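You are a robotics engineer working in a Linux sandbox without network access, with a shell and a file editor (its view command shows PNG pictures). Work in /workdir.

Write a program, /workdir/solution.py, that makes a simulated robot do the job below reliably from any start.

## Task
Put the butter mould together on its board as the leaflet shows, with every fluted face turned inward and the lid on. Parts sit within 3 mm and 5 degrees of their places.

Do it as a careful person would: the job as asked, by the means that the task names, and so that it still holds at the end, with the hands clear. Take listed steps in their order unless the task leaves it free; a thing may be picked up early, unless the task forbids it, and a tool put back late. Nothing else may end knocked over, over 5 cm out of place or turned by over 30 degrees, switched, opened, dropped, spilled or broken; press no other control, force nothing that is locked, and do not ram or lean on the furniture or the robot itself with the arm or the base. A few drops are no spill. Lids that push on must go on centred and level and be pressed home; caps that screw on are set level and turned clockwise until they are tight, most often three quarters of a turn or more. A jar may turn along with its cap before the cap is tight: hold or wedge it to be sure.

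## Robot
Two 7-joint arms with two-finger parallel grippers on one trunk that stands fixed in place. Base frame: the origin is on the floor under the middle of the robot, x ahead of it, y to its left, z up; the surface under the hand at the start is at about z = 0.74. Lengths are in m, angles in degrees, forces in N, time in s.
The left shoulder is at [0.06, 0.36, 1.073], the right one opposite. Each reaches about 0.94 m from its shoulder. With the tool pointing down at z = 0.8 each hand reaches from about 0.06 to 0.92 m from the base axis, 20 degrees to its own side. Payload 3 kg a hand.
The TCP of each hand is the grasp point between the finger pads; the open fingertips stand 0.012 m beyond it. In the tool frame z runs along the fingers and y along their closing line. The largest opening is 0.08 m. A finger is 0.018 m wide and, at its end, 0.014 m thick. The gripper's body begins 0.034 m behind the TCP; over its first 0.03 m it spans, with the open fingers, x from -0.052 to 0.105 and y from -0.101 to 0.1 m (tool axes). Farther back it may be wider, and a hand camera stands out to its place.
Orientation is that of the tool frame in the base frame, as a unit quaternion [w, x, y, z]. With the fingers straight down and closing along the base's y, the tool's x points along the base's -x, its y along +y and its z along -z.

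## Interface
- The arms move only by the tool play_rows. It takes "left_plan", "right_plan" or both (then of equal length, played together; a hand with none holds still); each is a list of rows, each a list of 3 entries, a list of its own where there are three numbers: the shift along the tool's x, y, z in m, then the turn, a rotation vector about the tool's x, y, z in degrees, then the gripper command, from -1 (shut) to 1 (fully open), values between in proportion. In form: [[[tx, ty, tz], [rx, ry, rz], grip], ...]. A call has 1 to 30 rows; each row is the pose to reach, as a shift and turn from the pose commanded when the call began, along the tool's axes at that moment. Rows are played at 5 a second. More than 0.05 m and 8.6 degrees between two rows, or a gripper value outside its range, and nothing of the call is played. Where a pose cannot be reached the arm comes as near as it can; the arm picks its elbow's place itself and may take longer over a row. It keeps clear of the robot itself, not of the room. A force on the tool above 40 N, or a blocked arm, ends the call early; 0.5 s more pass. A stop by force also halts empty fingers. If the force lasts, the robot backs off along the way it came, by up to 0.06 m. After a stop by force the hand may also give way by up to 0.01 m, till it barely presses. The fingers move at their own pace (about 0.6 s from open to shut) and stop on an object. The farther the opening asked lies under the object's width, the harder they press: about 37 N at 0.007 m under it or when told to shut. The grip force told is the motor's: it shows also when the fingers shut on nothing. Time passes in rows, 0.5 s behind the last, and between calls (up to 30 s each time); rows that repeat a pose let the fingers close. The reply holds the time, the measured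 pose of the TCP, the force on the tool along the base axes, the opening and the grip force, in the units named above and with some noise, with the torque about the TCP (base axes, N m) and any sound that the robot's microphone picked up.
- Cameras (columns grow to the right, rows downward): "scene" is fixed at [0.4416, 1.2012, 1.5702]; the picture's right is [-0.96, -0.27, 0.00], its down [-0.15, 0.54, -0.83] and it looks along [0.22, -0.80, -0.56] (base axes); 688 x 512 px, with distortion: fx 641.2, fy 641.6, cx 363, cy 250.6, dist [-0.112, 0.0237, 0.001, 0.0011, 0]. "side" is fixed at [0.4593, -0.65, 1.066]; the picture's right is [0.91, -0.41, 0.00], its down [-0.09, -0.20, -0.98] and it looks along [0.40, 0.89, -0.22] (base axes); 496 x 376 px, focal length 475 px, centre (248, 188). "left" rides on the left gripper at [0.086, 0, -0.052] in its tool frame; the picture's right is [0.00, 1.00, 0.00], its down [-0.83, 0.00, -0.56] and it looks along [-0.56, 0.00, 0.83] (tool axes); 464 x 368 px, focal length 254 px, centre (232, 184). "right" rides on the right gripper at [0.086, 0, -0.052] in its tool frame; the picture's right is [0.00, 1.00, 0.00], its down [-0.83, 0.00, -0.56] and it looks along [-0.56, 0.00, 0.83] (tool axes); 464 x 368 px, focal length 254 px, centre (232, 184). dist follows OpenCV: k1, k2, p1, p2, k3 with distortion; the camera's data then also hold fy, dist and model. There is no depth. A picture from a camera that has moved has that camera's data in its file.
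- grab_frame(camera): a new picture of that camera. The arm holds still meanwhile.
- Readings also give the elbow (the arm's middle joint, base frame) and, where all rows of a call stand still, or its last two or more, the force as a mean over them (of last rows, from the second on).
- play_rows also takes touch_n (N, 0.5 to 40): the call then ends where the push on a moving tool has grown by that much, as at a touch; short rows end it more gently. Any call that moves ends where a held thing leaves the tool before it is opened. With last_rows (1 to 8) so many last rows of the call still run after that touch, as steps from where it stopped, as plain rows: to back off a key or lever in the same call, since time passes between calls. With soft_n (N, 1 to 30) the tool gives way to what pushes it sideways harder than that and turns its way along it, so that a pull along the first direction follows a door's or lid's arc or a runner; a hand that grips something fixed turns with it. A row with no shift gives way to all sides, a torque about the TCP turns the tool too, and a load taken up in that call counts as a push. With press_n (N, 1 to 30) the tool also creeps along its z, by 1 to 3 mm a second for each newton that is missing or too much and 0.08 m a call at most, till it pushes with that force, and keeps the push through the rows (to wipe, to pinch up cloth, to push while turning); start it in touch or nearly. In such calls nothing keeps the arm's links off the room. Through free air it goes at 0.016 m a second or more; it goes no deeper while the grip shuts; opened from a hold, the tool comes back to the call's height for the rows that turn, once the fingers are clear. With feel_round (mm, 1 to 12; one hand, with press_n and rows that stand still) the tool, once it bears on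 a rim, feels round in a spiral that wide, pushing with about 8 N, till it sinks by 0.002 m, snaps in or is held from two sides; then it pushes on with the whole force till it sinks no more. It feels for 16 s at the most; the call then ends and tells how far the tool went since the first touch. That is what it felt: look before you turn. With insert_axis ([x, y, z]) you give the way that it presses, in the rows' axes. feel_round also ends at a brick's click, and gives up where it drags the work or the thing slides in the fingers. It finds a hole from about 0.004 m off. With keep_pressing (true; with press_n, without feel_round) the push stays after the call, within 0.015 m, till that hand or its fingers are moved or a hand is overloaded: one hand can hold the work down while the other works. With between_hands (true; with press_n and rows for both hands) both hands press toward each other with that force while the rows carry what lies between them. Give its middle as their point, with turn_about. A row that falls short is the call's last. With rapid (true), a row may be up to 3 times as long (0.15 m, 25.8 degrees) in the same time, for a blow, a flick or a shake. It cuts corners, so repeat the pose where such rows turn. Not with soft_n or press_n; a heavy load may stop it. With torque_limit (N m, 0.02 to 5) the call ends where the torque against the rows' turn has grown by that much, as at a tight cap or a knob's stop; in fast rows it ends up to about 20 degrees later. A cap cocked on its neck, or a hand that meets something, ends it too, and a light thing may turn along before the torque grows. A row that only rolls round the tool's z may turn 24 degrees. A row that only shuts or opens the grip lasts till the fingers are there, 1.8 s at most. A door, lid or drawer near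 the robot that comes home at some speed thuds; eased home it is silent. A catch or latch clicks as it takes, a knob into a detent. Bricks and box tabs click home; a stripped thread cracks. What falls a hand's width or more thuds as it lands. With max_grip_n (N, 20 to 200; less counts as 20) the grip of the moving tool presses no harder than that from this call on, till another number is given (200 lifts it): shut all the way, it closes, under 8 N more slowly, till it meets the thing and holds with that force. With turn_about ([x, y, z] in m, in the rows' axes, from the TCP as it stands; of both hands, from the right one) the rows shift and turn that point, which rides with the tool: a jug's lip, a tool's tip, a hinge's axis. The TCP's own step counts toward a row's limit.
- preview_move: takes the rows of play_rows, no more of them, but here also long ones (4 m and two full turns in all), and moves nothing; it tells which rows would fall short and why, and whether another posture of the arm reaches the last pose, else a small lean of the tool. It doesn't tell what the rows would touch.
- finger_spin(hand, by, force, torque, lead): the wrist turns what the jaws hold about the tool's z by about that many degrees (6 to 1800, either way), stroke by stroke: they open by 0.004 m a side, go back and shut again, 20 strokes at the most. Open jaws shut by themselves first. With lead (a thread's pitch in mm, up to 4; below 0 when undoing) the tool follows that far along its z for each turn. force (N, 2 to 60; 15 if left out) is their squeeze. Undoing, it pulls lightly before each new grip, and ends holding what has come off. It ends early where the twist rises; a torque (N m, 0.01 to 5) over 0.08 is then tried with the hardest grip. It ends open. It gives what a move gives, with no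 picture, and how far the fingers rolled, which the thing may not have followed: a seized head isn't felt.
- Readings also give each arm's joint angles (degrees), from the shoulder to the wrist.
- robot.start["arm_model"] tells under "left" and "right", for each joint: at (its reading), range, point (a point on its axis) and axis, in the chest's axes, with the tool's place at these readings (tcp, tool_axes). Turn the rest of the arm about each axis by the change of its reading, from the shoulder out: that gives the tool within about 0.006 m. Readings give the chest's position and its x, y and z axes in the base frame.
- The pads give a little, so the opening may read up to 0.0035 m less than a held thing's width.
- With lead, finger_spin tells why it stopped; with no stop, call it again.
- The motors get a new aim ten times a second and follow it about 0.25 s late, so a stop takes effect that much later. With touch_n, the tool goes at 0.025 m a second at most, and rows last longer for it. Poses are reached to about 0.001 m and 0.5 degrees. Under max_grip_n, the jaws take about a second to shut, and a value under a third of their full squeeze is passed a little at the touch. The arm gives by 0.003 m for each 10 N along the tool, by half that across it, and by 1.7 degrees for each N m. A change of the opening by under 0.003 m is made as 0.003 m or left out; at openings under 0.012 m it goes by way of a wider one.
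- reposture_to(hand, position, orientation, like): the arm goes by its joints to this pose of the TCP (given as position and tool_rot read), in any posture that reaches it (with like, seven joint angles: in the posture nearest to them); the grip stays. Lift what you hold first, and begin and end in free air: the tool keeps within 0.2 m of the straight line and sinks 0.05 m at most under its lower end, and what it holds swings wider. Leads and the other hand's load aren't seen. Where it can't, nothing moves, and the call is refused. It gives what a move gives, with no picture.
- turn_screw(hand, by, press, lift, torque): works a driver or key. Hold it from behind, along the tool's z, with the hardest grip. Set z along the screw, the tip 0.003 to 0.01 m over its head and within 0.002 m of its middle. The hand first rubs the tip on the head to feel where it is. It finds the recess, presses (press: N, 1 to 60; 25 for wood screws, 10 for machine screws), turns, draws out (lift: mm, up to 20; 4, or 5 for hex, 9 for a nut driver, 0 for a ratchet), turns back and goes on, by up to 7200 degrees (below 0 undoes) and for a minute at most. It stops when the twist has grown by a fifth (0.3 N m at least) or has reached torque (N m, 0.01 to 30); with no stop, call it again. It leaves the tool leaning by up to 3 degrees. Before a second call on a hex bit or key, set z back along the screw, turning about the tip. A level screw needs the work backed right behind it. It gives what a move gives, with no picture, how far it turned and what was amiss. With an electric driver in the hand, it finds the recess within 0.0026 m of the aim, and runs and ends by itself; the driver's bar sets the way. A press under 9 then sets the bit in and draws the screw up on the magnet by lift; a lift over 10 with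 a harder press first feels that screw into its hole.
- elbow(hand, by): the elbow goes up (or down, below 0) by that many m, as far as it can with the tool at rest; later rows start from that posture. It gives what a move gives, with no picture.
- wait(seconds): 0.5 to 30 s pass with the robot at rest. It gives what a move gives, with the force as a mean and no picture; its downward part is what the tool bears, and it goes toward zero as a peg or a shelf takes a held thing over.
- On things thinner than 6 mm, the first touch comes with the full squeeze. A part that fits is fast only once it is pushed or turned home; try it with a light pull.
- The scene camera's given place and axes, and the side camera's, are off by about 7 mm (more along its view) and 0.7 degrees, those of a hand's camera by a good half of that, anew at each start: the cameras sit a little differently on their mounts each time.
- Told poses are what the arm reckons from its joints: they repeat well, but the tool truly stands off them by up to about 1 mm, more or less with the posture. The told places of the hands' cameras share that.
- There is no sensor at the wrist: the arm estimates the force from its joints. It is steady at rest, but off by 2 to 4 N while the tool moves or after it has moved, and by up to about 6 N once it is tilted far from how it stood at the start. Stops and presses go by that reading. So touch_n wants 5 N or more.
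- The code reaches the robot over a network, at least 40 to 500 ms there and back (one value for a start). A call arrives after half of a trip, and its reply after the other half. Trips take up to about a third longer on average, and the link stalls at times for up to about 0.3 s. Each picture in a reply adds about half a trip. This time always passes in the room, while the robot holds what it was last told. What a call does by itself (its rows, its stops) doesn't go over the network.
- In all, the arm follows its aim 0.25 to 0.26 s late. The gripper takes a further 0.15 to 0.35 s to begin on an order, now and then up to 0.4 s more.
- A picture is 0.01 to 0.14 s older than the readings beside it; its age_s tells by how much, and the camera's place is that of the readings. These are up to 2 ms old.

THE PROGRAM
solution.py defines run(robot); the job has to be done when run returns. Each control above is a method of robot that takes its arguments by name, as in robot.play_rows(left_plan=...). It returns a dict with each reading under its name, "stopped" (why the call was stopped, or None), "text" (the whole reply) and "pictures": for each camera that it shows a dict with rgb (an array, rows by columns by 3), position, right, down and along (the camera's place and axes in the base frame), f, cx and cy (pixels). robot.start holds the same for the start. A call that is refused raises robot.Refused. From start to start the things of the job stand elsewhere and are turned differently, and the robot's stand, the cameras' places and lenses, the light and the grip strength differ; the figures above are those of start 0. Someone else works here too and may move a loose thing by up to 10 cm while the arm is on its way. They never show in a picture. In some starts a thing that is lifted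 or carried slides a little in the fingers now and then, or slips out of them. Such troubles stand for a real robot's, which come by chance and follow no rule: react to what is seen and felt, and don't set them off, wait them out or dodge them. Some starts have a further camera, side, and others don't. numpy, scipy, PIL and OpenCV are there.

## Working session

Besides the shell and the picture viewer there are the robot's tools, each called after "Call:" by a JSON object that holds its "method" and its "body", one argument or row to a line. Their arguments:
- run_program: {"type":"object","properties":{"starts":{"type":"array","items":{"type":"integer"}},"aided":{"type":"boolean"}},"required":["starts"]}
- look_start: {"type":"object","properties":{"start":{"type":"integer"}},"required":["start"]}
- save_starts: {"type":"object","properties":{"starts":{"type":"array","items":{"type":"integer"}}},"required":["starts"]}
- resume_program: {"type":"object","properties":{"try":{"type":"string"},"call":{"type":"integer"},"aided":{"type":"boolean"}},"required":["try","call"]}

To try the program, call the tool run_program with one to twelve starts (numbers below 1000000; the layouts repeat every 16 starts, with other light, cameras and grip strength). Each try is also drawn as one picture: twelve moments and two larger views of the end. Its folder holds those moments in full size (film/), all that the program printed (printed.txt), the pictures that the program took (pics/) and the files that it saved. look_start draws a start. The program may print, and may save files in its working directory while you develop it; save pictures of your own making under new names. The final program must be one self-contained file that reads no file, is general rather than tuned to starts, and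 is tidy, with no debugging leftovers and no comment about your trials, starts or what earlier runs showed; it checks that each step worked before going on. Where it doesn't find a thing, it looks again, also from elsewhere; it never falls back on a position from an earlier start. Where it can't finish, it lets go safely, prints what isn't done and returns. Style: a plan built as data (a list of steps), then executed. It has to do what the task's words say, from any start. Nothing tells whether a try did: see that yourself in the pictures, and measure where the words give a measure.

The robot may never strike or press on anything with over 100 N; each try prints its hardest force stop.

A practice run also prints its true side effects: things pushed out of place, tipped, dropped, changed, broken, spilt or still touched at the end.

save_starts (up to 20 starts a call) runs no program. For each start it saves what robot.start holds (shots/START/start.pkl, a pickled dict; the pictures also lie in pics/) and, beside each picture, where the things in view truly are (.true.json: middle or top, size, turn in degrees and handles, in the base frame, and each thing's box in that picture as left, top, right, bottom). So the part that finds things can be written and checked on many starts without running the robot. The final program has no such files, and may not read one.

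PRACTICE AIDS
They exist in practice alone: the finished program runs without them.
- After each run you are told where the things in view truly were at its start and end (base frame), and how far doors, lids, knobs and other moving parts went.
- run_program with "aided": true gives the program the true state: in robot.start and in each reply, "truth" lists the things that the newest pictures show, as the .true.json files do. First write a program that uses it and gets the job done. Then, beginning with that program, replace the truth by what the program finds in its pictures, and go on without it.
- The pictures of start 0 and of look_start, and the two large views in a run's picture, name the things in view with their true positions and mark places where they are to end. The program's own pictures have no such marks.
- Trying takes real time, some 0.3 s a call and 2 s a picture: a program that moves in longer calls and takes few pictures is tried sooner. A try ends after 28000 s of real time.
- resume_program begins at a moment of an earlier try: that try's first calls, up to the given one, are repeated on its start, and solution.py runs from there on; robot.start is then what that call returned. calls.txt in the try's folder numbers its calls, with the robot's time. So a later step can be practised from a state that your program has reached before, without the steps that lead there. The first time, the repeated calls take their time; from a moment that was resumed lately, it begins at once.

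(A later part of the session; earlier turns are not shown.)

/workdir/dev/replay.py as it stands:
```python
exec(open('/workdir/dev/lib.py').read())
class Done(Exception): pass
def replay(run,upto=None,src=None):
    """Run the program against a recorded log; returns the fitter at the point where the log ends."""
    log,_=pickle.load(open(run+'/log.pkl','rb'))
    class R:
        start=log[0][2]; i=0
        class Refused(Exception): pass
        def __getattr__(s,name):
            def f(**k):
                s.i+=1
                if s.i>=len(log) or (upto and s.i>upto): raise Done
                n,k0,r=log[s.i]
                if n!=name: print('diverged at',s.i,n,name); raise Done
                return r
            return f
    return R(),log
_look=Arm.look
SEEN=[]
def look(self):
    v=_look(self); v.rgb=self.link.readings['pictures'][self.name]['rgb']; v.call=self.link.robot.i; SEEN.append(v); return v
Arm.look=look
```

```bash
cd /workdir; cat src/c_vision.py
```

```text
# ---------------------------------------------------------------- seeing

# How a thing may have moved: the spread of a twist (shift, turn) about a frame.
Freedom = namedtuple("Freedom", "frame spread")
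Outline = namedtuple("Outline", "points pixels normals outer rim")
MOUNT_SPREAD = np.array([3 * MM, 3 * MM, 6 * MM, 0.4, 0.4, 0.4])
POSTURE_SPREAD = np.array([0.4 * MM] * 3 + [0.05] * 3)
NOISE = np.random.default_rng(0)


def resting(thing, slack, angle):
    """The freedom to slide and turn on a level top."""
    return Freedom(shift(*thing.middle), np.array([slack, slack, 1e-6, 1e-4, 1e-4, angle]))


def tumbling(thing, slack, angle):
    """The freedom to shift and turn every way."""
    return Freedom(shift(*thing.middle), np.repeat([slack, angle], 3))


def lookup(image, pixels):
    """An image's values at (..., 2) pixel places; 0 outside it."""
    flat = pixels.reshape(-1, 2).astype(np.float32)
    padded = np.concatenate([flat, np.zeros((512 - len(flat) % 512, 2), np.float32)]).reshape(-1, 512, 2)
    values = cv2.remap(image, padded, None, cv2.INTER_LINEAR)
    return values.reshape((-1,) + image.shape[2:])[:len(flat)].reshape(pixels.shape[:-1] + image.shape[2:])


class Camera:
    """What has been learnt of a camera: how it sits on its mount, and the table's tone in it."""

    def __init__(self):
        self.mount, self.tones = np.eye(4), []


class View:
    """A picture with its camera's place. The solid 'hand' is the gripper that shows in it."""

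    def __init__(self, camera, picture, hand):
        self.camera, self.hand, self.nudge = camera, hand, np.eye(4)
        axes = np.stack([picture["right"], picture["down"], picture["along"]], 1)
        self.told = frame(Rotation.from_matrix(axes).as_matrix(), picture["position"])
        self.focal, self.centre = picture["f"], np.array([picture["cx"], picture["cy"]]) - 0.5
        rgb = np.asarray(picture["rgb"], np.float32)
        self.size = np.array(rgb.shape[1::-1])
        red, _, blue = cv2.split(cv2.GaussianBlur(rgb, (0, 0), 0.8))
        self.tone, self.light = np.log((red + 2) / (blue + 2)), rgb.mean(2)
        self.channels = np.dstack([rgb[..., 0] - rgb[..., 2], self.light]) * (100 / np.median(self.light))
        self.clear = ~self.cover(hand, 4)

    @property
    def pose(self):
        return self.told @ self.camera.mount @ self.nudge

    def project(self, points):
        local = carry_points(inv(self.pose), points)
        return local[..., :2] / np.maximum(local[..., 2:], 1e-3) * self.focal + self.centre

    def shows(self, pixels, border=3):
        return ((pixels >= border) & (pixels < self.size - 1 - border)).all(-1)

    def cover(self, solid, margin):
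        """The pixels that a solid covers, with a margin."""
        mask = np.zeros(self.size[::-1], np.uint8)
        for pose, half in zip(*solid):
            corners = self.project(carry_points(pose, grid(*[(-1, 1)] * 3).T * half))
            cv2.fillConvexPoly(mask, cv2.convexHull(np.clip(corners, -5e3, 5e3).round().astype(np.int32)), 1)
        return cv2.dilate(mask, np.ones((2 * margin + 1,) * 2, np.uint8)) > 0

    def note_table_tone(self):
        spots = self.project(grid(np.arange(0.45, 0.95, 0.01), np.arange(-0.45, 0.5, 0.01), [TABLE_Z]).T)
        spots = spots[lookup(self.clear.astype(np.float32), spots) > 0.5]
        self.camera.tones.append(np.percentile(lookup(self.tone, spots), 40))

    def wood(self, known=()):
        """1 where the picture shows wood that the known things don't explain, -1 where it shows the table."""
        tone = self.tone - np.median(self.camera.tones)
        wood = (tone > 0.7) & ~self.cover(Boxes.joined(thing.solid for thing in known), 2)
        return (wood * 1.0 - (tone < 0.3)).astype(np.float32) * (self.clear & (self.light > 18))

    def unknown_edges(self, known):
        """The edges that the known things don't explain, as complex numbers of twice their normal's angle."""
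        smooth = cv2.GaussianBlur(self.channels, (0, 0), 0.8)
        edges = ((cv2.Sobel(smooth, -1, 1, 0) + 1j * cv2.Sobel(smooth, -1, 0, 1)) ** 2).sum(2) / 16
        strongest = np.sqrt(cv2.dilate(abs(edges), np.ones((5, 5)))) + 1e-3
        unknown = self.clear.astype(np.uint8)
        for outline in (self.outline(thing, known) for thing in known):
            reach = 3 * MM * self.focal / norm(outline.points - self.pose[:3, 3])
            runs = unit(outline.normals)[:, ::-1] * (1, -1) * reach[:, None]
            dashes = np.stack([outline.pixels - runs, outline.pixels + runs], 1)
            cv2.polylines(unknown, dashes.round().astype(np.int32), False, 0, 4)
        return edges / strongest ** 2 * np.clip((strongest - 4) / 12, 0, 1) * unknown

    def outline(self, thing, others):
        """The samples on a thing's edges that should show. A normal is one step: a pixel, or more if near."""
        edges, eye = thing.shape.edges, self.pose[:3, 3]
        sight = carry_points(inv(thing.pose), eye[None]) - edges.points
        a, b = dot(edges.face_a, unit(sight)), dot(edges.face_b, unit(sight))
        outer = np.where(edges.rim, a > 0, (a > 0) != (b > 0))
        crease = (np.minimum(a, b) > 0.2) & (norm(sight) < 0.13)
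        outward = np.where(edges.rim[:, None], edges.face_b, edges.face_a + edges.face_b)
        points = carry_points(thing.pose, edges.points)
        pixels = self.project(points)
        run, out = (self.project(carry_points(thing.pose, edges.points + 0.1 * MM * way)) - pixels
                    for way in (edges.along, outward))
        normals = unit(run)[:, ::-1] * (1, -1)
        steps = np.maximum(1, 0.75 * MM * self.focal / norm(sight))
        normals *= np.where(dot(normals, out) < 0, -steps, steps)[:, None]
        keep = (outer | crease) & self.shows(pixels) & (abs(dot(edges.along, unit(sight))) < 0.97)
        front = Boxes.joined([self.hand, *[other.solid for other in others if other is not thing]])
        front = Boxes.joined([Boxes(front.poses, front.halves + 0.7 * MM), thing.solid])
        keep[keep] = ~front.hides(eye, points[keep])
        return Outline(points[keep], pixels[keep], normals[keep], outer[keep], edges.rim[keep])

    def edge_strength(self, outline, offsets):
        """How much of an edge lies at each offset along the samples' normals."""
        normals = outline.normals[:, None, None]
        spots = (outline.pixels[:, None, None] + normals * offsets[:, None, None]
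                 + normals[..., ::-1] * (1, -1) * np.array([-1.5, 0, 1.5])[:, None])
        drop = (lookup(self.channels, spots - normals) - lookup(self.channels, spots + normals)).mean(2)
        warm, light = drop[..., 0], drop[..., 1]
        light = np.where(outline.rim[:, None], np.maximum(light, 0), light)
        strength = np.where(outline.outer[:, None],
                            np.hypot(np.maximum(warm, 0), 0.6 * light) + 0.5 * np.minimum(warm, 0), 0.6 * abs(light))
        return np.maximum(strength, 0) * self.shows(spots[:, :, 1], 2)

    def nearest_edges(self, outline, reach):
        """For each sample: the offset of the edge nearby, in steps, and how far to trust it."""
        offsets = np.arange(-reach - 0.5, reach + 0.6, 0.25)
        strength = self.edge_strength(outline, offsets)
        peaks = (strength[:, 1:-1] >= strength[:, :-2]) & (strength[:, 1:-1] > strength[:, 2:])
        best = (peaks * strength[:, 1:-1] * np.exp(-0.5 * (offsets[1:-1] / reach) ** 2)).argmax(1)
        rows = np.arange(len(best))
        before, at, after = (strength[rows, best + k] for k in range(3))
        offset = offsets[best + 1] + 0.125 * np.clip((before - after) / (before - 2 * at + after - 1e-6), -1, 1)
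        return offset, peaks[rows, best] * np.clip((at - 5) / 20, 0, 1)

    def slopes(self, outline, about):
        """Steps that each sample moves along its normal for each unit of a twist about a frame."""
        local = carry_points(inv(self.pose), outline.points)
        across, depth = outline.normals / norm(outline.normals)[:, None] ** 2, local[:, 2:]
        pull = np.hstack([across, -dot(across, local[:, :2])[:, None] / depth]) * self.focal / depth
        pull = pull @ self.pose[:3, :3].T @ about[:3, :3]
        return np.hstack([pull, np.radians(np.cross(carry_points(inv(about), outline.points), pull))])


def displace(thing, about, six):
    thing.pose = about @ untwist(six) @ inv(about) @ thing.pose


def seek(views, thing, freedom, others):
    """Bring a thing's pose near the best match of its edges, anywhere within its freedom."""
    for scale in (1, 0.5, 0.25, 0.1):
        trials = NOISE.normal(size=(2500, 6)) * freedom.spread * scale
        trials[0] = 0
        score = -0.5 * (trials / freedom.spread) ** 2 @ np.full(6, 0.3)
        for view in views:
            outline = view.outline(thing, others)
            if len(outline.points):
                moved = trials @ view.slopes(outline, freedom.frame).T
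                reach = int(np.clip(3 * moved.std(), 3, 60))
                strength = np.minimum(view.edge_strength(outline, np.arange(-reach, reach + 1.0)) / 40, 1)
                strength = cv2.GaussianBlur(strength, (0, 1), max(0.5, reach / 14))
                index = np.clip(np.round(moved).astype(int) + reach, 0, 2 * reach)
                score += (strength / (strength.max() + 1e-6))[np.arange(len(strength)), index].sum(1)
        displace(thing, freedom.frame, trials[score.argmax()])


def fit(views, freedoms, others, calibrate=False, reaches=(3, 2, 1.5, 1.5)):
    """Fit the things' edges to the pictures; with calibrate, the cameras' mounts as well."""
    spreads = {thing: freedom.spread for thing, freedom in freedoms.items()}
    totals = {thing: np.zeros(6) for thing in freedoms}
    for view in views if calibrate else ():
        spreads[view], totals[view] = POSTURE_SPREAD, twist(view.nudge)
        spreads[view.camera], totals[view.camera] = MOUNT_SPREAD, twist(view.camera.mount)
    place = {key: slice(6 * i, 6 * i + 6) for i, key in enumerate(spreads)}
    prior = np.concatenate(list(spreads.values())) ** -2.0
    for reach in reaches:
        slopes, offsets, trusts = [np.zeros((0, len(prior)))], [[]], [[]]
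        for view, (thing, freedom) in product(views, freedoms.items()):
            outline = view.outline(thing, others)
            offset, trust = view.nearest_edges(outline, reach)
            rows = np.zeros((len(offset), len(prior)))
            rows[:, place[thing]] = view.slopes(outline, freedom.frame)
            if calibrate:
                rows[:, place[view]] = rows[:, place[view.camera]] = -view.slopes(outline, view.pose)
            slopes.append(rows), offsets.append(offset), trusts.append(trust * np.where(outline.outer, 1, 0.5))
        slopes, offsets, trusts = map(np.concatenate, (slopes, offsets, trusts))
        step, total = np.zeros(len(prior)), np.concatenate(list(totals.values()))
        for width in (reach, reach / 2, reach / 3):
            weighted = slopes.T * trusts / (1 + ((offsets - slopes @ step) / width) ** 2)
            step = np.linalg.solve(weighted @ slopes + np.diag(prior), weighted @ offsets - prior * total)
        for key, where in place.items():
            totals[key] = totals[key] + step[where]
            if key in freedoms:
                displace(key, freedoms[key].frame, step[where])
            else:
                setattr(key, "nudge" if key in views else "mount", untwist(totals[key]))


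def match(views, thing, others):
    """How well the pictures bear a thing's pose out (1 at best), and by how many samples."""
    hits = spills = count = 0
    for view in views:
        outline = view.outline(thing, others)
        offset, trust = view.nearest_edges(outline, 2)
        inside = lookup(view.wood(), outline.pixels - 2.5 * outline.normals)
        hits += ((abs(offset) < 1.1) * np.minimum(2 * trust, 1))[outline.outer].sum()
        spills += (inside[outline.outer] < -0.5).sum()
        count += outline.outer.sum()
    return (hits - 2 * spills) / max(count, 12), count


def support(view, thing, others):
    """The evidence for a thing's pose in one picture, summed over its edges."""
    outline = view.outline(thing, others)
    offset, trust = view.nearest_edges(outline, 2)
    spilt = outline.outer & (lookup(view.wood(), outline.pixels - 2.5 * outline.normals) < -0.5)
    return (np.minimum(2 * trust, 1) * np.exp(-(offset / 1.1) ** 2) - spilt - 0.3).sum()


def settle(views, thing, freedom, others):
    """Seek and fit one thing. Returns its match."""
    seek(views, thing, freedom, others)
    fit(views, {thing: freedom}, others)
    return match(views, thing, others)[0]


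def track(views, thing, freedom, others, enough=0.6):
    """Follow a thing that may have shifted. Returns whether it was found; if not, it stays as it was."""
    before = thing.pose
    fit(views, {thing: freedom}, others)
    best = match(views, thing, others)[0], thing.pose
    for scale in (1, 3):
        if best[0] < 0.88:
            thing.pose = before
            quality = settle(views, thing, Freedom(freedom.frame, freedom.spread * scale), others)
            best = max(best, (quality - 0.02 * scale, thing.pose), key=lambda found: found[0])
    thing.pose = best[1] if best[0] > enough else before
    return best[0] > enough


def knob_side(views, lid, others):
    """The lid's pose or that pose upside down, whichever puts the knob where the pictures show it."""
    others = [other for other in others if other is not lid]
    poses = lid.pose, lid.pose @ shift(z=0.0282) @ turn(x=180)
    return max(poses, key=lambda pose: 5 * pose[2, 2] + sum(support(view, Thing(KNOB, pose), others) for view in views))


def fluting(views, thing, others):
    """Above 0 where a wall's +y face shows flutes or its other face none; near 0 if unseen."""
    length, _, height = thing.shape.size
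    half = length / 2 - 0.036
    verdict = 0
    for view, side in product(views, (1, -1)):
        local = grid(np.linspace(-half, half, 60), [side * 0.006], height - np.linspace(0.01, 0.03, 5)).T
        points = carry_points(thing.pose, local)
        pixels = view.project(points)
        pitch = norm(pixels[-5] - pixels[0]) / (2 * half) * 0.0087
        slant = side * unit(view.pose[:3, 3] - thing.middle) @ thing.pose[:3, 1]
        front = Boxes.joined([view.hand, *[other.solid for other in others if other is not thing]])
        seen = (view.shows(pixels) & ~front.hides(view.pose[:3, 3], points)).reshape(60, 5).all(0)
        if slant < 0.3 or pitch < 3.5 or norm(pixels[4] - pixels[0]) < 4 or seen.sum() < 3:
            continue
        stripes = np.log(lookup(view.light, pixels).reshape(60, 5)[:, seen].mean(1) + 5)
        ripple = stripes - cv2.GaussianBlur(stripes[None], (0, 1), 0.005 / (2 * half / 59))[0]
        verdict += side * np.clip(np.log(np.median(abs(ripple)) / 0.03 + 1e-6), -1, 1)
    return verdict


# ---------------------------------------------------------------- finding

CELL = 0.0025
MAP_X, MAP_Y = np.arange(0.33, 1.12, CELL), np.arange(-0.65, 0.7, CELL)


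def wood_map(views, woods, z):
    """For each cell of a level plane: near 1 if all views see wood there, below 0 if some see table."""
    cells = np.stack(np.broadcast_arrays(MAP_X[:, None], MAP_Y, z), -1)
    seen = np.array([lookup(wood, view.project(cells)) for view, wood in zip(views, woods)])
    wood, table = np.maximum(seen, 0).sum(0), np.maximum(-seen, 0).sum(0)
    return (wood - 2.5 * table) / (wood + table + 1)


def rectangles(level, length, width, count):
    """The places (x, y, yaw) where a rectangle of wood fits a map best."""
    radius = int(np.hypot(length, width) / 2 / CELL) + 6
    x, y = np.mgrid[-radius:radius + 1, -radius:radius + 1] * CELL
    yaws, scores = np.arange(0, 180, 4), []
    for yaw in np.radians(yaws):
        beyond = np.maximum(abs(x * np.cos(yaw) + y * np.sin(yaw)) - length / 2,
                            abs(y * np.cos(yaw) - x * np.sin(yaw)) - width / 2)
        inside, ring = beyond < 0, (beyond > 0.002) & (beyond < 0.012)
        scores.append(cv2.filter2D(level, -1, (inside / inside.sum() - 0.5 * ring / ring.sum()).astype(np.float32)))
    best, which = np.max(scores, 0), np.argmax(scores, 0)
    for _ in range(count):
        i, j = np.unravel_index(best.argmax(), best.shape)
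        if best[i, j] > 0.15:
            yield MAP_X[i], MAP_Y[j], yaws[which[i, j]]
        best[max(i - 8, 0):i + 9, max(j - 8, 0):j + 9] = -1


def find_on_table(views, shape, known):
    """Guesses at a part that rests on the table, from the wood that the known things don't explain."""
    woods = [view.wood(known) for view in views]
    for rest in rests(shape)[0] if shape is LID else np.concatenate(rests(shape)):
        length, width, top = abs(rest[:3, :3]) @ shape.size
        for x, y, yaw in rectangles(wood_map(views, woods, TABLE_Z + top), length, width, 3):
            guess = Thing(shape, shift(x, y, TABLE_Z) @ turn(z=yaw) @ rest)
            settle(views, guess, resting(guess, 0.005, 3), known)
            yield guess


def edge_field(views, cells, known):
    """For each cell a matrix M: d M d tells how well the pictures agree on an unknown edge along d there."""
    field, same = np.zeros(cells.shape + (3,), np.float32), np.eye(3, dtype=np.float32)
    for view in views:
        edges, wood, pixels = view.unknown_edges(known), view.wood(known), view.project(cells)
        wood = np.where(cv2.dilate(wood, np.ones((5, 5))) < 0, -1, 0.3 * np.maximum(wood, 0))
        cos, sin, wood = np.split(lookup(np.dstack([edges.real, edges.imag, wood]).astype(np.float32), pixels), 3, -1)
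        slants, axes = (pixels - view.centre) / view.focal, view.pose[:3, :3].T
        right, down = (unit(axes[i] - slants[..., [i]] * axes[2]).astype(np.float32) for i in range(2))
        field -= right[..., None] * (cos * right + sin * down)[..., None, :]
        field -= down[..., None] * (sin * right - cos * down)[..., None, :]
        field += wood[..., None] * same
    for pose, half in zip(*Boxes.joined([TABLE, *[thing.solid for thing in known]])):
        field[(abs(carry_points(inv(pose), cells)) < half - CELL).all(-1)] = -1.5 * same
    return field


def find_anywhere(views, shape, known, near, count=60000):
    """Guesses at a part in any pose near a point: random poses climb toward the unknown edges."""
    corner = np.array([near[0] - 0.18, near[1] - 0.18, TABLE_Z - 0.01])
    field = edge_field(views, corner + CELL * np.moveaxis(np.indices((144, 144, 60), np.float32), 0, -1), known)
    middle = shift(z=(shape.edges.points[:, 2].min() + shape.edges.points[:, 2].max()) / 2)

    def score(poses, field, every):
        points = carry_points(poses @ inv(middle), shape.edges.points[::every])
        cells = np.moveaxis(np.round((points - corner) / CELL).astype(int), -1, 0)
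        matrices = field.reshape(-1, 3, 3)[np.ravel_multi_index(cells, field.shape[:3], mode="clip")]
        along = (shape.edges.along[::every] @ np.swapaxes(poses[:, :3, :3], 1, 2)).astype(np.float32)
        return np.einsum("npi,npij,npj->n", along, matrices, along)

    x, y = NOISE.normal(near[:2], 0.05, (count, 2)).T
    poses = (shift(x, y, TABLE_Z + NOISE.uniform(0.005, 0.1, count)) @ turn(z=NOISE.uniform(0, 360, count))
             @ turn(*NOISE.normal(size=(2, count)) * NOISE.choice((5, 15, 40), count))
             @ turn(x=NOISE.choice((0, 90), count)))
    for blur, kept, rounds, every in ((5, 3000, 40, 5), (2.5, 600, 60, 3), (1.2, 120, 120, 2)):
        blurred = gaussian_filter(field, [blur * MM / CELL] * 3 + [0, 0])
        poses = poses[np.argsort(-score(poses, blurred, every))[:kept]]
        scores = score(poses, blurred, every)
        for _ in range(rounds):
            steps = NOISE.normal(0, 2 * blur, (kept, 6)) * (NOISE.random((kept, 6)) < 0.35) * [MM, MM, MM, 1, 1, 1]
            tried = poses @ untwist(steps)
            tried_scores = score(tried, blurred, every)
            poses[tried_scores > scores], scores = tried[tried_scores > scores], np.maximum(scores, tried_scores)
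    poses = poses[np.argsort(-scores)]
    distinct = ~np.tril(norm(poses[:, None, :3, 3] - poses[:, :3, 3]) < 3 * MM, -1).any(1)
    for pose, flip in product(poses[distinct][:8], turn(x=[0, 180])):
        guess = Thing(shape, pose @ flip @ inv(middle))
        fit(views, {guess: tumbling(guess, 3 * MM, 3)}, known, reaches=(5, 3, 2, 1.5))
        yield guess


def find_leaflet(views):
    """The leaflet's solid in a list, found by its white border against the table; none if it isn't seen."""
    along = np.linspace(-0.2, 0.2, 15)
    rim = [(0, y, 0) for y in along] + [(0, y, z) for y in (-0.21, 0.21) for z in (0.02, 0.04, 0.06, 0.08)]
    inward = [(0, 0, 1)] * 15 + [(0, -y, 0) for y in (-1, 1) for _ in range(4)]
    whites = [np.where(view.clear & (view.wood() < 1), view.light / np.median(view.light), 0) for view in views]
    tables = [(view.wood() < 0) * np.clip(4 - 2.5 * white, 0, 1) for view, white in zip(views, whites)]
    whites = [np.clip(2.5 * white - 3, 0, 1) for white in whites]

    def border(poses, inside, outside):
        paper, beside = (carry_points(poses @ LEAFLET_LEAN, rim + np.multiply(inward, step))
                         for step in (inside, -outside))
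        return sum((lookup(white, view.project(paper)) * lookup(table, view.project(beside))).sum(1)
                   for view, white, table in zip(views, whites, tables))

    x, y, yaw = grid(np.arange(0.75, 1.15, 0.008), np.arange(-0.45, 0.45, 0.015), np.arange(-30, 31, 3))
    poses = shift(x, y, TABLE_Z) @ turn(z=yaw)
    score = border(poses, 0.007, 0.015)
    if score.max() < 20:
        return []
    x, y, yaw = grid(np.arange(-0.02, 0.021, 0.002), np.arange(-0.02, 0.021, 0.002), np.arange(-4, 4.1, 0.5))
    poses = poses[score.argmax()] @ shift(x, y) @ turn(z=yaw)
    return [LEAFLET.at(poses[sum(border(poses, step, step) for step in (0.002, 0.004, 0.008)).argmax()])]
```

```bash
cd /workdir; cat src/d_planning.py; cat dev/hook.py dev/stress.py; cat dev/build.sh
```

```text
# ---------------------------------------------------------------- planning

APPROACH = shift(z=-0.07)  # the hand comes and goes along its fingers
MARGIN = 0.014  # and keeps this far from things on its way

# Tool poses in a part's frame. A skew (lean, swing) is a misalignment that the closing jaws take out.
Grasps = namedtuple("Grasps", "tools costs width skews")
Holds = namedtuple("Holds", "arm thing tools reaches costs width")
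Move = namedtuple("Move", "cost arm thing tool reach width goal")
Drag = namedtuple("Drag", "cost arm thing tools")


def make_grasps(shape, pads, costs, width, leans=(0,), swings=(0,)):
    tools = pads @ POINT_DOWN @ shift(z=-PAD)
    sound = np.isfinite(costs) & (HAND_BODY.at(tools).gap(shape.solid) > 3 * MM)
    return Grasps(tools[sound], costs[sound], width, grid(leans, swings).T)


def wall_grasps(shape, notch_x, notch_roll):
    """A wall by its two faces, from either long edge; and by its two long edges, from either face."""
    height, tilts = shape.size[2], np.arange(-10, 61, 5)
    along, depth, tilt, flip, roll = grid(np.arange(-44, 45, 5.5), (10, 16, 23), tilts, (0, 180), (0, 180))
    pads = (shift(z=height / 2) @ turn(x=roll) @ turn(z=flip) @ shift(along * MM, 0, height / 2 - depth * MM)
            @ turn(y=tilt))
    costs = abs(along + 5.5) / 20 + abs(tilt - 10) / 25 + (23 - depth) / 5
    costs[(roll == notch_roll) & (abs(along) > notch_x - 15)] = np.inf
    yield make_grasps(shape, pads, costs, 0.012, (0, 10, -10, 20, -20, 30, -30), (0, 15, -15, 30, -30))
    along, rise, tilt, flip, roll = grid(np.arange(-45, 46, 9), (2, 4, 6, 8), tilts, (0, 180), (90, -90))
    pads = shift(z=height / 2) @ turn(x=roll) @ turn(z=flip) @ shift(along * MM, 0, rise * MM) @ turn(y=tilt)
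    costs = np.where(abs(along) > notch_x - 15, np.inf, 1 + rise / 3 + abs(tilt) / 50)
    yield make_grasps(shape, pads, costs, height, swings=(0, 12, -12))


def lid_grasps():
    """The lid by its knob; and by its rim, for when it lies upside down."""
    height, heading, tilt = grid((34, 40), np.arange(0, 360, 10), np.arange(0, 51, 5))
    pads = shift(z=height * MM) @ turn(z=heading) @ turn(y=tilt)
    yield make_grasps(LID, pads, tilt / 20 + (height - 34) / 3, 0.028)
    along, tilt, flip, roll = grid(np.arange(-40, 41, 10), np.arange(-10, 41, 10), (0, 180), (90, -90))
    pads = shift(z=0.009) @ turn(x=roll) @ turn(z=flip) @ shift(along * MM, 0, 0.025) @ turn(y=tilt)
    yield make_grasps(LID, pads, 2 + abs(along) / 20 + abs(tilt) / 25, 0.018, (0, 8, -8, 16, -16))


GRASPS = {SIDE: [*wall_grasps(SIDE, 61, 0)], END: [*wall_grasps(END, 36, 180)], LID: [*lid_grasps()]}


def wide(width):
    """The opening for coming over a part."""
    return min(width + 0.03, 0.08)


def slack(width):
    """The opening for letting go of it."""
    return min(width + 0.012, 0.08)


def work_cost(arm, tools, opening, obstacles, costs):
    """Add what it costs to work at each tool pose, for want of reach and of room."""
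    costs = np.where(tools[:, 2, 2] < -0.45, costs, np.inf)
    for pose in (tools, tools @ APPROACH, shift(z=0.06) @ tools):
        open_ = np.isfinite(costs)
        costs[open_] += arm.strain(pose[open_])
    for pose in (tools, tools @ shift(z=-0.025)):
        open_ = np.isfinite(costs)
        gap = arm.clearance(pose[open_], opening, obstacles)
        costs[open_] += np.where(gap > 1.5 * MM, 2 * np.clip(1 - gap / 0.012, 0, 1) ** 2, np.inf)
    return costs


def find_holds(arm, thing, grasps, obstacles):
    """The grasps that an arm can get on a thing as it lies, each with the tool pose to reach for."""
    around, square = Boxes.joined([obstacles, thing.solid]), thing.pose @ grasps.tools
    pads = frame(position=(square @ shift(z=PAD))[:, :3, 3])
    level = unit(np.cross(square[:, :3, 1], (0, 0, 1)))
    best, reaches = np.full(len(square), np.inf), square.copy()
    for lean, swing in grasps.skews:
        tools = pads @ turn(z=swing) @ turn(*lean * level.T) @ inv(pads) @ square
        price = abs(lean) / 6 + abs(swing) / 10
        costs = work_cost(arm, tools, wide(grasps.width), around, np.where(best > price + 1, price, np.inf))
        reaches[costs < best], best = tools[costs < best], np.minimum(best, costs)
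    got = np.isfinite(best)
    return Holds(arm, thing, grasps.tools[got], inv(thing.pose) @ reaches[got], (best + grasps.costs)[got],
                 grasps.width)


def cheapest(moves):
    return min(filter(None, moves), key=lambda move: move.cost, default=None)


def best_move(all_holds, goals, obstacles):
    """The cheapest move with any of the holds to any of the goals, or None."""
    moves = []
    for (arm, thing, tools, reaches, costs, width), goal in product(all_holds, goals):
        costs = work_cost(arm, goal @ tools, slack(width), obstacles, costs)
        if np.isfinite(costs).any():
            best = costs.argmin()
            moves.append(Move(costs[best], arm, thing, tools[best], reaches[best], width, goal))
    return cheapest(moves)


def slides(thing, clutter, around):
    """Free ways for a thing to slide, as shifts; first those that end with most room around it, well in reach."""
    upright = thing.shape in (SIDE, END) and abs(thing.pose[2, 1]) < 0.5
    heading, length = grid(bearing(thing.pose[:3, 0]) + np.arange(0, 360, 180 if upright else 15),
                           (0.02, 0.04, 0.06, 0.09, 0.12, 0.16, 0.2))
    ways = shift(*[np.outer(length * way(np.radians(heading)), np.linspace(0, 1, 21)) for way in (np.cos, np.sin)])
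    gaps = thing.shape.solid.at(shift(z=0.008) @ ways @ thing.pose).gap(clutter)
    free = gaps.min(1) > min(gaps[0, 0], 4 * MM) - 0.5 * MM
    spine = carry_points(ways[:, -1] @ thing.pose, thing.shape.size * [(-0.4, 0, 0.5), (0, 0, 0.5), (0.4, 0, 0.5)])
    room = np.minimum(around.distance(spine).min(1), 0.14).mean(1)
    remote = norm(np.maximum(abs(spine[:, 1, :2] - (0.62, 0)) - (0.12, 0.35), 0))
    return ways[free][np.argsort((0.5 * remote + 0.1 * length - room)[free])]


def find_drag(arms, thing, way, obstacles):
    """The cheapest way to drag a thing along under the shut fingertips, or None."""
    along, heading, tilt = grid((0, 0.2, -0.2, 0.44, -0.44), range(0, 360, 30), (0, 15, -15, 30, 45))
    top = abs(thing.pose[2, 1:3]) @ thing.shape.size[1:] / 2 + 0.009 * np.sin(np.radians(abs(tilt)))
    spots = shift(*(thing.middle + np.outer(along * thing.shape.size[0], thing.pose[:3, 0])).T) @ shift(z=top)
    tools = way[:, None] @ (spots @ turn(z=bearing(thing.pose[:3, 0]) + heading) @ POINT_DOWN @ turn(y=tilt)
                            @ shift(z=-0.012))
    drags = []
    for arm in arms:
        costs = abs(along) * 8 + abs(tilt) / 15
        for stage in tools[::4]:
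            costs = work_cost(arm, stage, 0, obstacles, costs)
        if np.isfinite(costs).any():
            drags.append(Drag(costs.min(), arm, thing, tools[:, costs.argmin()]))
    return cheapest(drags)


def lowest_heights(arm, way, obstacles, margin_at_ends):
    """Heights along a way at which the hand and its load pass just clear of everything, with easy slopes."""
    rows = np.arange(len(way))
    margins = np.minimum(margin_at_ends + 2 * MM * np.minimum(rows, rows[::-1]), MARGIN)
    needed = np.full(len(way), np.inf)
    for height in np.arange(TABLE_Z + (0.04 if arm.held else 0.14), 1.12, 0.01):
        blocked = np.isinf(needed)
        if blocked.any():
            poses = shift(z=height - way[blocked, 2, 3]) @ way[blocked]
            gap = arm.clearance(poses, max(arm.width, arm.opening), obstacles)
            if arm.held:
                gap = np.minimum(gap, arm.held.shape.solid.at(poses @ arm.in_hand).gap(obstacles))
            needed[blocked] = np.where(gap > margins[blocked], height, np.inf)
    needed[[0, -1]] = np.maximum(needed[[0, -1]], way[[0, -1], 2, 3])
    return (needed - 0.02 * np.maximum(abs(rows[:, None] - rows) - 1, 0)).max(1)


def detours(arm, start, goal):
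    """Stops on the way to try: none, then one nearer the shoulder, then ever farther off either end."""
    yield []
    between = arm.shoulder + 0.85 * ((start + goal)[:3, 3] / 2 - arm.shoulder)
    for heading in (0, 90, -90, 180):
        yield [shift(*between) @ turn(z=heading) @ POINT_DOWN]
    for spread in np.linspace(0.03, 0.15, 30):
        stops = np.array([shift(*NOISE.normal((-spread, 0), spread)) @ end for end in (start, goal)])
        stops = stops[np.isfinite(arm.strain(stops))]
        yield from ([stop] for stop in stops)
        if len(stops) == 2:
            yield stops


def find_route(arm, goal, obstacles):
    """Poses that take the hand and its load to the goal, within reach and clear of the obstacles."""
    start, pace = arm.pose, 0.022 if arm.held else 0.035
    for margin_at_ends, detour in product((MARGIN, 0), detours(arm, start, goal)):
        stops = [start, *detour, goal]
        for long_ways in product((False, True), repeat=len(stops) - 1):
            way = np.concatenate([stops[:1], *map(glide, stops, stops[1:], long_ways, repeat(pace))])
            if arm.posture(way[1:])[2].min() < 3:
                continue
            heights = lowest_heights(arm, way, obstacles, margin_at_ends)
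            if np.isfinite(heights).all():
                way[:, 2, 3] = heights if arm.held else np.maximum(heights, way[:, 2, 3])
                _, reach, angle = arm.posture(way[1:])
                if reach.min() > -0.004 and angle.min() > 3:
                    return np.concatenate([glide(start, way[0]), way[1:], glide(way[-1], goal)])
    raise Trouble(f"no way was found for the {arm.name} hand")


def viewpoint(arm, target, heading, obstacles):
    """The cost and the tool pose of a good slanting look at a point, near the heading given."""
    swing, dip, distance = grid(range(-40, 41, 20), (45, 55, 65, 75), (0.18, 0.22, 0.27, 0.32))
    tools = (shift(*target) @ turn(z=heading + swing) @ POINT_DOWN @ turn(y=dip - 90) @ shift(z=-distance)
             @ inv(CAMERA))
    costs = arm.strain(tools) + abs(abs(swing) - 20) / 20 + abs(dip - 55) / 15 + distance / 0.05
    costs[(arm.clearance(tools, 0.08, obstacles) < 0.02) | (tools[:, 2, 3] < TABLE_Z + 0.12)] = np.inf
    return costs.min(), tools[costs.argmin()]




# ---- development recorder (not part of the final program)
import pickle as _pickle
_run = run
_STATES = []
class _Rec:
    def __init__(s, robot):
        s._r = robot; s.start = robot.start; s.Refused = robot.Refused; s.log = [('start', {}, robot.start)]
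    def __getattr__(s, name):
        f = getattr(s._r, name)
        def g(**k):
            r = f(**k); s.log.append((name, k, r)); return r
        return g
def _wrap(name, before=None, after=None):
    f = getattr(Fitter, name)
    def g(self, *a):
        globals()['_F'] = self
        x = before(self, *a) if before else None
        r = f(self, *a)
        if after: after(self, x, *a)
        return r
    setattr(Fitter, name, g)
def _say(*a): print(*a, end=' ')
def _snap(F): _STATES.append(dict(call=len(_REC.log), things=[(t.shape.name, t.pose, t.faced) for t in F.things], leaflet=[tuple(l) for l in F.leaflet], mounts={a.name: a.camera.mount for a in F.arms}, tones={a.name: list(a.camera.tones) for a in F.arms}))
def _kind(t): 
    u = abs(t.pose[2, :3]); return ('end', 'flat', 'up')[u.argmax()] + ('' if u.max() > .998 else f'~{np.degrees(np.arccos(u.max())):.0f}') + ('' if t.on_table else f'@{(t.middle[2]-TABLE_Z)*1e3:.0f}')
_wrap('advance', lambda F, s: _snap(F))
_wrap('free_hands', lambda F: _snap(F))
_wrap('take', lambda F, m: _say(f"[{len(_REC.log)}]{m.arm.name[0].upper()}:{m.thing.shape.name[:5].strip()}/{_kind(m.thing)}/{m.cost:.0f}"))
_wrap('drag', lambda F, d: _say(f"[{len(_REC.log)}]DRAG:{d.thing.shape.name[:5].strip()}/{_kind(d.thing)}"))
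_wrap('set_down', lambda F, a, s: _say('>table'))
def _held(F, was, arm, view):
    d, a = apart(was, arm.held.pose)
    if d > 0.0045 or a > 4.5: _say(f'(slid {d*1e3:.0f}mm {a:.0f}deg)')
_wrap('track_held', lambda F, arm, v: arm.held.pose, _held)
def _judge(robot):
    seen = robot.grab_frame(camera='scene').get('truth')
    if not seen: return
    seen = seen['things'] if isinstance(seen, dict) else seen
    N = {'long mould side': SIDE, 'short mould end': END, 'mould lid': LID}
    b = [t for t in seen if t['name'] == 'mould board'][0]
    B = shift(*b['centre'][:2], TABLE_Z) @ turn(z=b['yaw']); out = []
    for t in seen:
        if t['name'] in N:
            s = N[t['name']]
            e = min(((norm(Thing(s, B @ seat).middle + (0, 0, 0.015 * (s is LID)) - t['centre']), abs(wrap(bearing((B @ seat)[:3, 0]) + 180 - t['yaw']))) for seat in SEATS[s]), key=lambda e: e[0])
            out.append((e[0] * 1e3, min(e[1], 180 - e[1]) if s is LID else e[1]))
    out = np.array(out)
    print('\nRESULT', 'OK' if len(out) == 5 and (out.max(0) < (3, 5)).all() else 'BAD', out.max(0).round(1))
def run(robot):
    rec = _Rec(robot); globals()['_REC'] = rec
    try:
        _run(rec)
        _judge(robot)
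    finally:
        _pickle.dump((rec.log, _STATES), open('log.pkl', 'wb'))


# ---- development: drops on purpose, to practise recovery
_follow = Arm.follow
_DROP = {}
def _follow2(self, poses):
    if 'rng' not in _DROP:
        _DROP['rng'] = rng = np.random.default_rng(int(np.asarray(self.link.start['pictures']['scene']['rgb'], np.int64).sum()))
        _DROP['at'] = sorted(rng.choice(6, 2, replace=False)); _DROP['n'] = -1
    rng = _DROP['rng']
    if self.held and _DROP.get('armed') and len(poses) > 3 and (_DROP['leg'] <= 0 or norm(poses[-1][:2, 3] - _F.board.middle[:2]) < 0.1):
        _DROP['armed'] = False
        k = rng.integers(len(poses) // 3, len(poses) + 1)
        self.play(poses[:k]); t = self.held
        print(f'<drop {(t.middle[2]-TABLE_Z)*1e3:.0f}>', end=' ')
        self.opening = min(self.width + 0.012, 0.08); self.play([self.pose] * 4); self.opening = 0; self.play([self.pose] * 5)
    if self.held and len(poses) > 3: _DROP['leg'] = _DROP.get('leg', 0) - 1
    return _follow(self, poses)
Arm.follow = _follow2
def _count(F, x, m):
    _DROP['n'] += 1; _DROP['armed'] = _DROP['n'] in _DROP['at']; _DROP['leg'] = _DROP['rng'].integers(3)
_wrap('take', None, _count)
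#!/bin/sh
cd /workdir
if [ "$1" = final ]; then cat src/[a-z]_*.py > solution.py; else cat src/[a-z]_*.py dev/hook.py > solution.py; fi
python3 -m pyflakes solution.py 2>/dev/null; python3 -c "import ast;ast.parse(open('/workdir/solution.py').read())"; wc -l solution.py
```

```bash
cd /workdir; head -c 2500 runs/021_start73/printed.txt; echo; echo -----; head -c 1500 runs/021_start80/printed.txt; echo ----; head -c 1500 runs/021_start79/printed.txt; echo; cat dev/lib.py dev/pics.py dev/calls.py dev/rp.py
```

```text
[17]R:long/up/0 <drop 64> Looking again: play_rows was refused: row 1 steps farther than a row can; nothing moved.
[77]R:long/up~12@64/29 Looking again: the fingers closed to 0 mm on the long side.
[110]R:long/up~18@75/27 Looking again: the long side is not where it was.
[133]R:long/up~18@77/28 Looking again: the long side is not where it was.
[158]R:long/up~18@77/29 Looking again: the long side is not where it was.
[183]R:long/up~18@77/31 Looking again: the fingers closed to 0 mm on the long side.
[214]R:long/up~18@76/30 Looking again: the long side is not where it was.
[241]R:long/up~18@78/32 Looking again: the long side is not where it was.
[265]R:long/up~18@78/31 Looking again: the long side is not where it was.
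[294]R:long/up~18@79/32 Looking again: the long side is not where it was.
[318]R:long/up~17@79/32 Looking again: the long side is not where it was.
[341]R:long/up~18@79/35 Looking again: the fingers closed to 0 mm on the long side.
[373]R:long/up~10@67/34 Looking again: the fingers closed to 0 mm on the long side.
[404]R:long/up~11@68/34 Looking again: the long side is not where it was.
[432]R:long/up~11@68/36 Looking again: the long side is not where it was.
[456]R:long/up~11@68/35 Looking again: the fingers closed to 0 mm on the long side.
[491]R:long/up~17@65/31 Looking again: the long side is not where it was.
[518]R:long/up~17@65/36 Looking again: the long side is not where it was.
[547]R:long/up~17@65/34 Looking again: the long side is not where it was.
[573]R:long/up~17@65/35 Looking again: the fingers closed to 0 mm on the long side.
[606]R:long/up~10@51/38 Looking again: the long side is not where it was.
[631]R:long/up~11@51/37 Looking again: the fingers closed to 0 mm on the long side.
[664]R:long/up~10@52/36 Looking again: the long side is not where it was.
[693]R:long/up~11@52/39 Looking again: the long side is not where it was.
[718]R:long/up~10@52/35 Looking again: the long side is not where it was.
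[745]R:long/up~10@58/38 Looking again: the long side is not where it was.
[771]R:long/up~11@58/39 Looking again: the fingers closed to 0 mm on the long side.
[802]R:long/up~18@80/39 Looking again: the long side is not where it was.
[831]R:long/up~17@81/37 Looking again: the long side is not where it was.
[855]R:long/up~17@82/40 Looking again: the fingers closed to 0 mm on the long side.
[888]R:long/up~16@95/36 Looking again: the long side is not where it was.
[911]R:long/up~17@95/40 Looking again: the fingers closed to 0 mm on the lon
-----
[17]L:long/up/0 <drop 63> Looking again: play_rows was refused: row 1 steps farther than a row can; nothing moved.
[52]L:long/up/0 <drop 93> Looking again: the long side slipped out of the left hand.
[82]R:long/flat~6@25/23 >table [96]R:long/end/4 [116]L:long/up/4 [135]L:short/up/14 Looking again: the short end slipped out of the left hand.
[162]L:short/up/7 Looking again: the short end slipped out of the left hand.
[190]DRAG:short/flat~21@14 [200]DRAG:short/flat~18@8 [209]DRAG:short/flat~18@8 [218]DRAG:short/flat~17@8 [227]DRAG:short/flat~17@8 [236]DRAG:short/flat~16@8 [245]DRAG:short/flat~16@8 [254]DRAG:short/flat~15@8 [263]DRAG:short/flat~15@8 [272]DRAG:short/flat~15@8 [281]DRAG:short/flat~15@8 [292]DRAG:short/flat~15@8 [301]DRAG:short/flat~13@3 [310]DRAG:short/flat~13@3 [319]DRAG:short/flat~13@3 [328]DRAG:short/flat~12@3 [337]DRAG:short/flat~12@3 [346]DRAG:short/flat~12@3 [355]DRAG:short/flat~12@3 [364]DRAG:short/flat~12@3 [373]DRAG:short/flat~12@3 [382]DRAG:short/flat~11@3 [391]DRAG:short/flat~11@3 [400]DRAG:short/flat~11@3 [408]DRAG:short/flat~11@3 [417]DRAG:short/flat~11@3 [426]DRAG:short/flat~10@3 [434]DRAG:short/flat~10@3 [442]DRAG:short/flat~10@3 [451]DRAG:short/flat~10@3 [460]DRAG:short/flat~10@3 [469]DRAG:short/flat~10@3 [478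]DRAG:short/flat~10@3 Not done: lap the first short end over the sides.
Not done: lap the second short end over the sides.
Not done: put the lid on.

RESULT BAD [289.3 176. ]
----
[17]R:long/up/0 [34]L:long/up/0 <drop 113> Looking again: the long side slipped out of the left hand.
[69]L:long/flat@38/24 >table [90]L:long/flat@27/26 >table Looking again: the long side slipped out of the left hand.
[116]R:long/flat@26/25 >table [128]R:long/end/3 Looking again: the right hand stopped in row 4 (right hand): the arm was blocked (forearm on something outside); the commanded pose is now the measured one.
[163]L:long/up/0 [179]R:long/flat/45 >table [198]R:long/flat/24 >table [212]R:long/end/4 [229]R:short/up/0 [250]R:short/up/6 [271]L:lid/up/0 Looking again: the lid slipped out of the left hand.
[296]L:lid/up/0 Looking again: the lid slipped out of the left hand.
[321]L:lid/up/0 
RESULT OK [1. 0.]

import pickle,glob,json,time,sys,os
SRC=''.join(open(f).read() for f in sorted(glob.glob('/workdir/src/[a-z]_*.py')))
exec(compile(SRC,'src','exec'))
np.set_printoptions(suppress=True,linewidth=170,precision=3)
def load(run):
    log,dbg=pickle.load(open(run+'/log.pkl','rb'))
    class R: start=log[0][2]
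    L=Link(R); A={h:Arm(L,h) for h in HANDS}; C={h:Camera() for h in HANDS}; V=[]
    for i,(n,k,r) in enumerate(log[1:]):
        L.readings.update(r)
        if n=='grab_frame' and k['camera'] in C:
            c=k['camera']; v=View(C[c],r['pictures'][c],fingers(A[c].width).at(A[c].pose)); v.rgb=r['pictures'][c]['rgb']; v.tool=A[c].pose; v.call=i+1; v.name=c; v.truth=r.get('truth'); V.append(v)
    return log,dbg,A,C,V
def draw(v,things,sc=2):
    im=cv2.resize(v.rgb,None,fx=sc,fy=sc,interpolation=cv2.INTER_CUBIC)
    for t in things:
        o=v.outline(t,things); off,tr=v.nearest_edges(o,2)
        for p,ou,f,w in zip(o.pixels,o.outer,off,tr):
            col=((0,255,0) if ou else (0,200,255)) if abs(f)<1.1 and w>.2 else (255,0,0)
            cv2.circle(im,tuple(((p+.5)*sc*8-4).astype(int)),11,col,-1,cv2.LINE_AA,3)
    return im
def mont(ims,name='/workdir/dev/m.png',cols=3,w=620):
    ims=[cv2.resize(i,(w,int(w*368/464)),interpolation=cv2.INTER_AREA) for i in ims]
    while len(ims)%cols: ims.append(ims[0]*0)
    cv2.imwrite(name,np.vstack([np.hstack(ims[k:k+cols]) for k in range(0,len(ims),cols)])[...,::-1])
NAMES={'mould board':BOARD,'long mould side':SIDE,'short mould end':END,'mould lid':LID}
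def truth(s):
    return [Thing(NAMES[t['name']],shift(*t['centre'][:2],.74)@turn(z=t['yaw'])) for t in json.load(open(f'/workdir/shots/{s%16}/pics/000_scene.true.json'))['things'] if t['name'] in NAMES]
BYNAME={s.name:s for s in (BOARD,SIDE,END,LID)}
def state(run,call):
    """things believed at the last snapshot before a call, and the views with that calibration"""
    log,S,A,C,V=load(run)
    st=[s for s in S if s['call']<=call][-1]
    for h in HANDS: C[h].mount=st['mounts'][h]; C[h].tones=list(st['tones'][h])
    return [Thing(BYNAME[n],p,f) for n,p,f in st['things']],{v.call:v for v in V},log,st
exec(open('/workdir/dev/lib.py').read())
log,_=pickle.load(open(sys.argv[1]+'/log.pkl','rb'))
ims=[]
for i in map(int,sys.argv[2:]):
    im=next(iter(log[i][2]['pictures'].values()))['rgb'].copy(); cv2.putText(im,str(i),(5,25),0,.8,(255,255,0),2); ims.append(im)
mont(ims,cols=min(3,len(ims)),w=520)
import pickle,sys,numpy as np
log,_=pickle.load(open(sys.argv[1]+'/log.pkl','rb'))
a,b=(int(x) for x in sys.argv[2:4]) if len(sys.argv)>3 else (1,len(log))
for i,(n,k,r) in list(enumerate(log))[a:b]:
    if n=='grab_frame': print(i,'pic',k['camera']); continue
    h='left' if 'left_plan' in k or k.get('hand')=='left' else 'right'
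    rows=k.get(h+'_plan',[])
    print(i,n,h,len(rows),{x:y for x,y in k.items() if 'plan' not in x},'t',r.get('time'),r.get(h+'_position'),'w',r.get(h+'_width'),'F',r.get(h+'_force'),'J',np.round(r.get(h+'_joint angles',[0])).astype(int).tolist(),r.get('stopped') or '', r.get('sound') or '')
# replays a run with its own solution.py and prints the seating details
import sys,pickle,numpy as np
run=sys.argv[1]; upto=int(sys.argv[2])
lib=open('/workdir/dev/lib.py').read().replace("exec(compile(SRC,'src','exec'))",f"exec(open('{run}/solution.py').read().split('# ---- development')[0])")
exec(open('/workdir/dev/replay.py').read().replace("exec(open('/workdir/dev/lib.py').read())",'exec(lib)'))
R,log=replay(sys.argv[1],upto); ims=[]; want=[int(a) for a in sys.argv[3:]]
S=np.array([1e3]*3+[1]*3)
def err(F,t):
    return min((twist(inv(F.board.pose@s)@t.pose)*S for s in SEATS[t.shape]),key=lambda e:norm(e[:3])).round(1)
_feel=Arm.feel
def feel(self,*p,force=8):
    r=_feel(self,*p,force=force)
    if self.held: print(R.i,'feel',r,err(F,self.held),log[R.i][2][self.name+'_force'],self.pose[:3,2].round(2))
    return r
Arm.feel=feel
_track=track
def track(views,thing,freedom,others,enough=.6):
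    p=thing.pose; r=_track(views,thing,freedom,others,enough)
    if len(views)==1:
        if R.i>=min(want,default=0)-12: print(R.i,'track',thing.shape.name,r,np.round(match(views,thing,others),2),(twist(inv(p)@thing.pose)*S).round(1))
        if R.i in want: ims[:]=[i for i in ims if i[0]!=R.i]+[(R.i,draw(views[0],F.things))]
    return r
F=Fitter(R)
try: finish(F)
except Done: pass
if ims: mont([i[1] for i in ims],cols=min(3,len(ims)),w=560)
```

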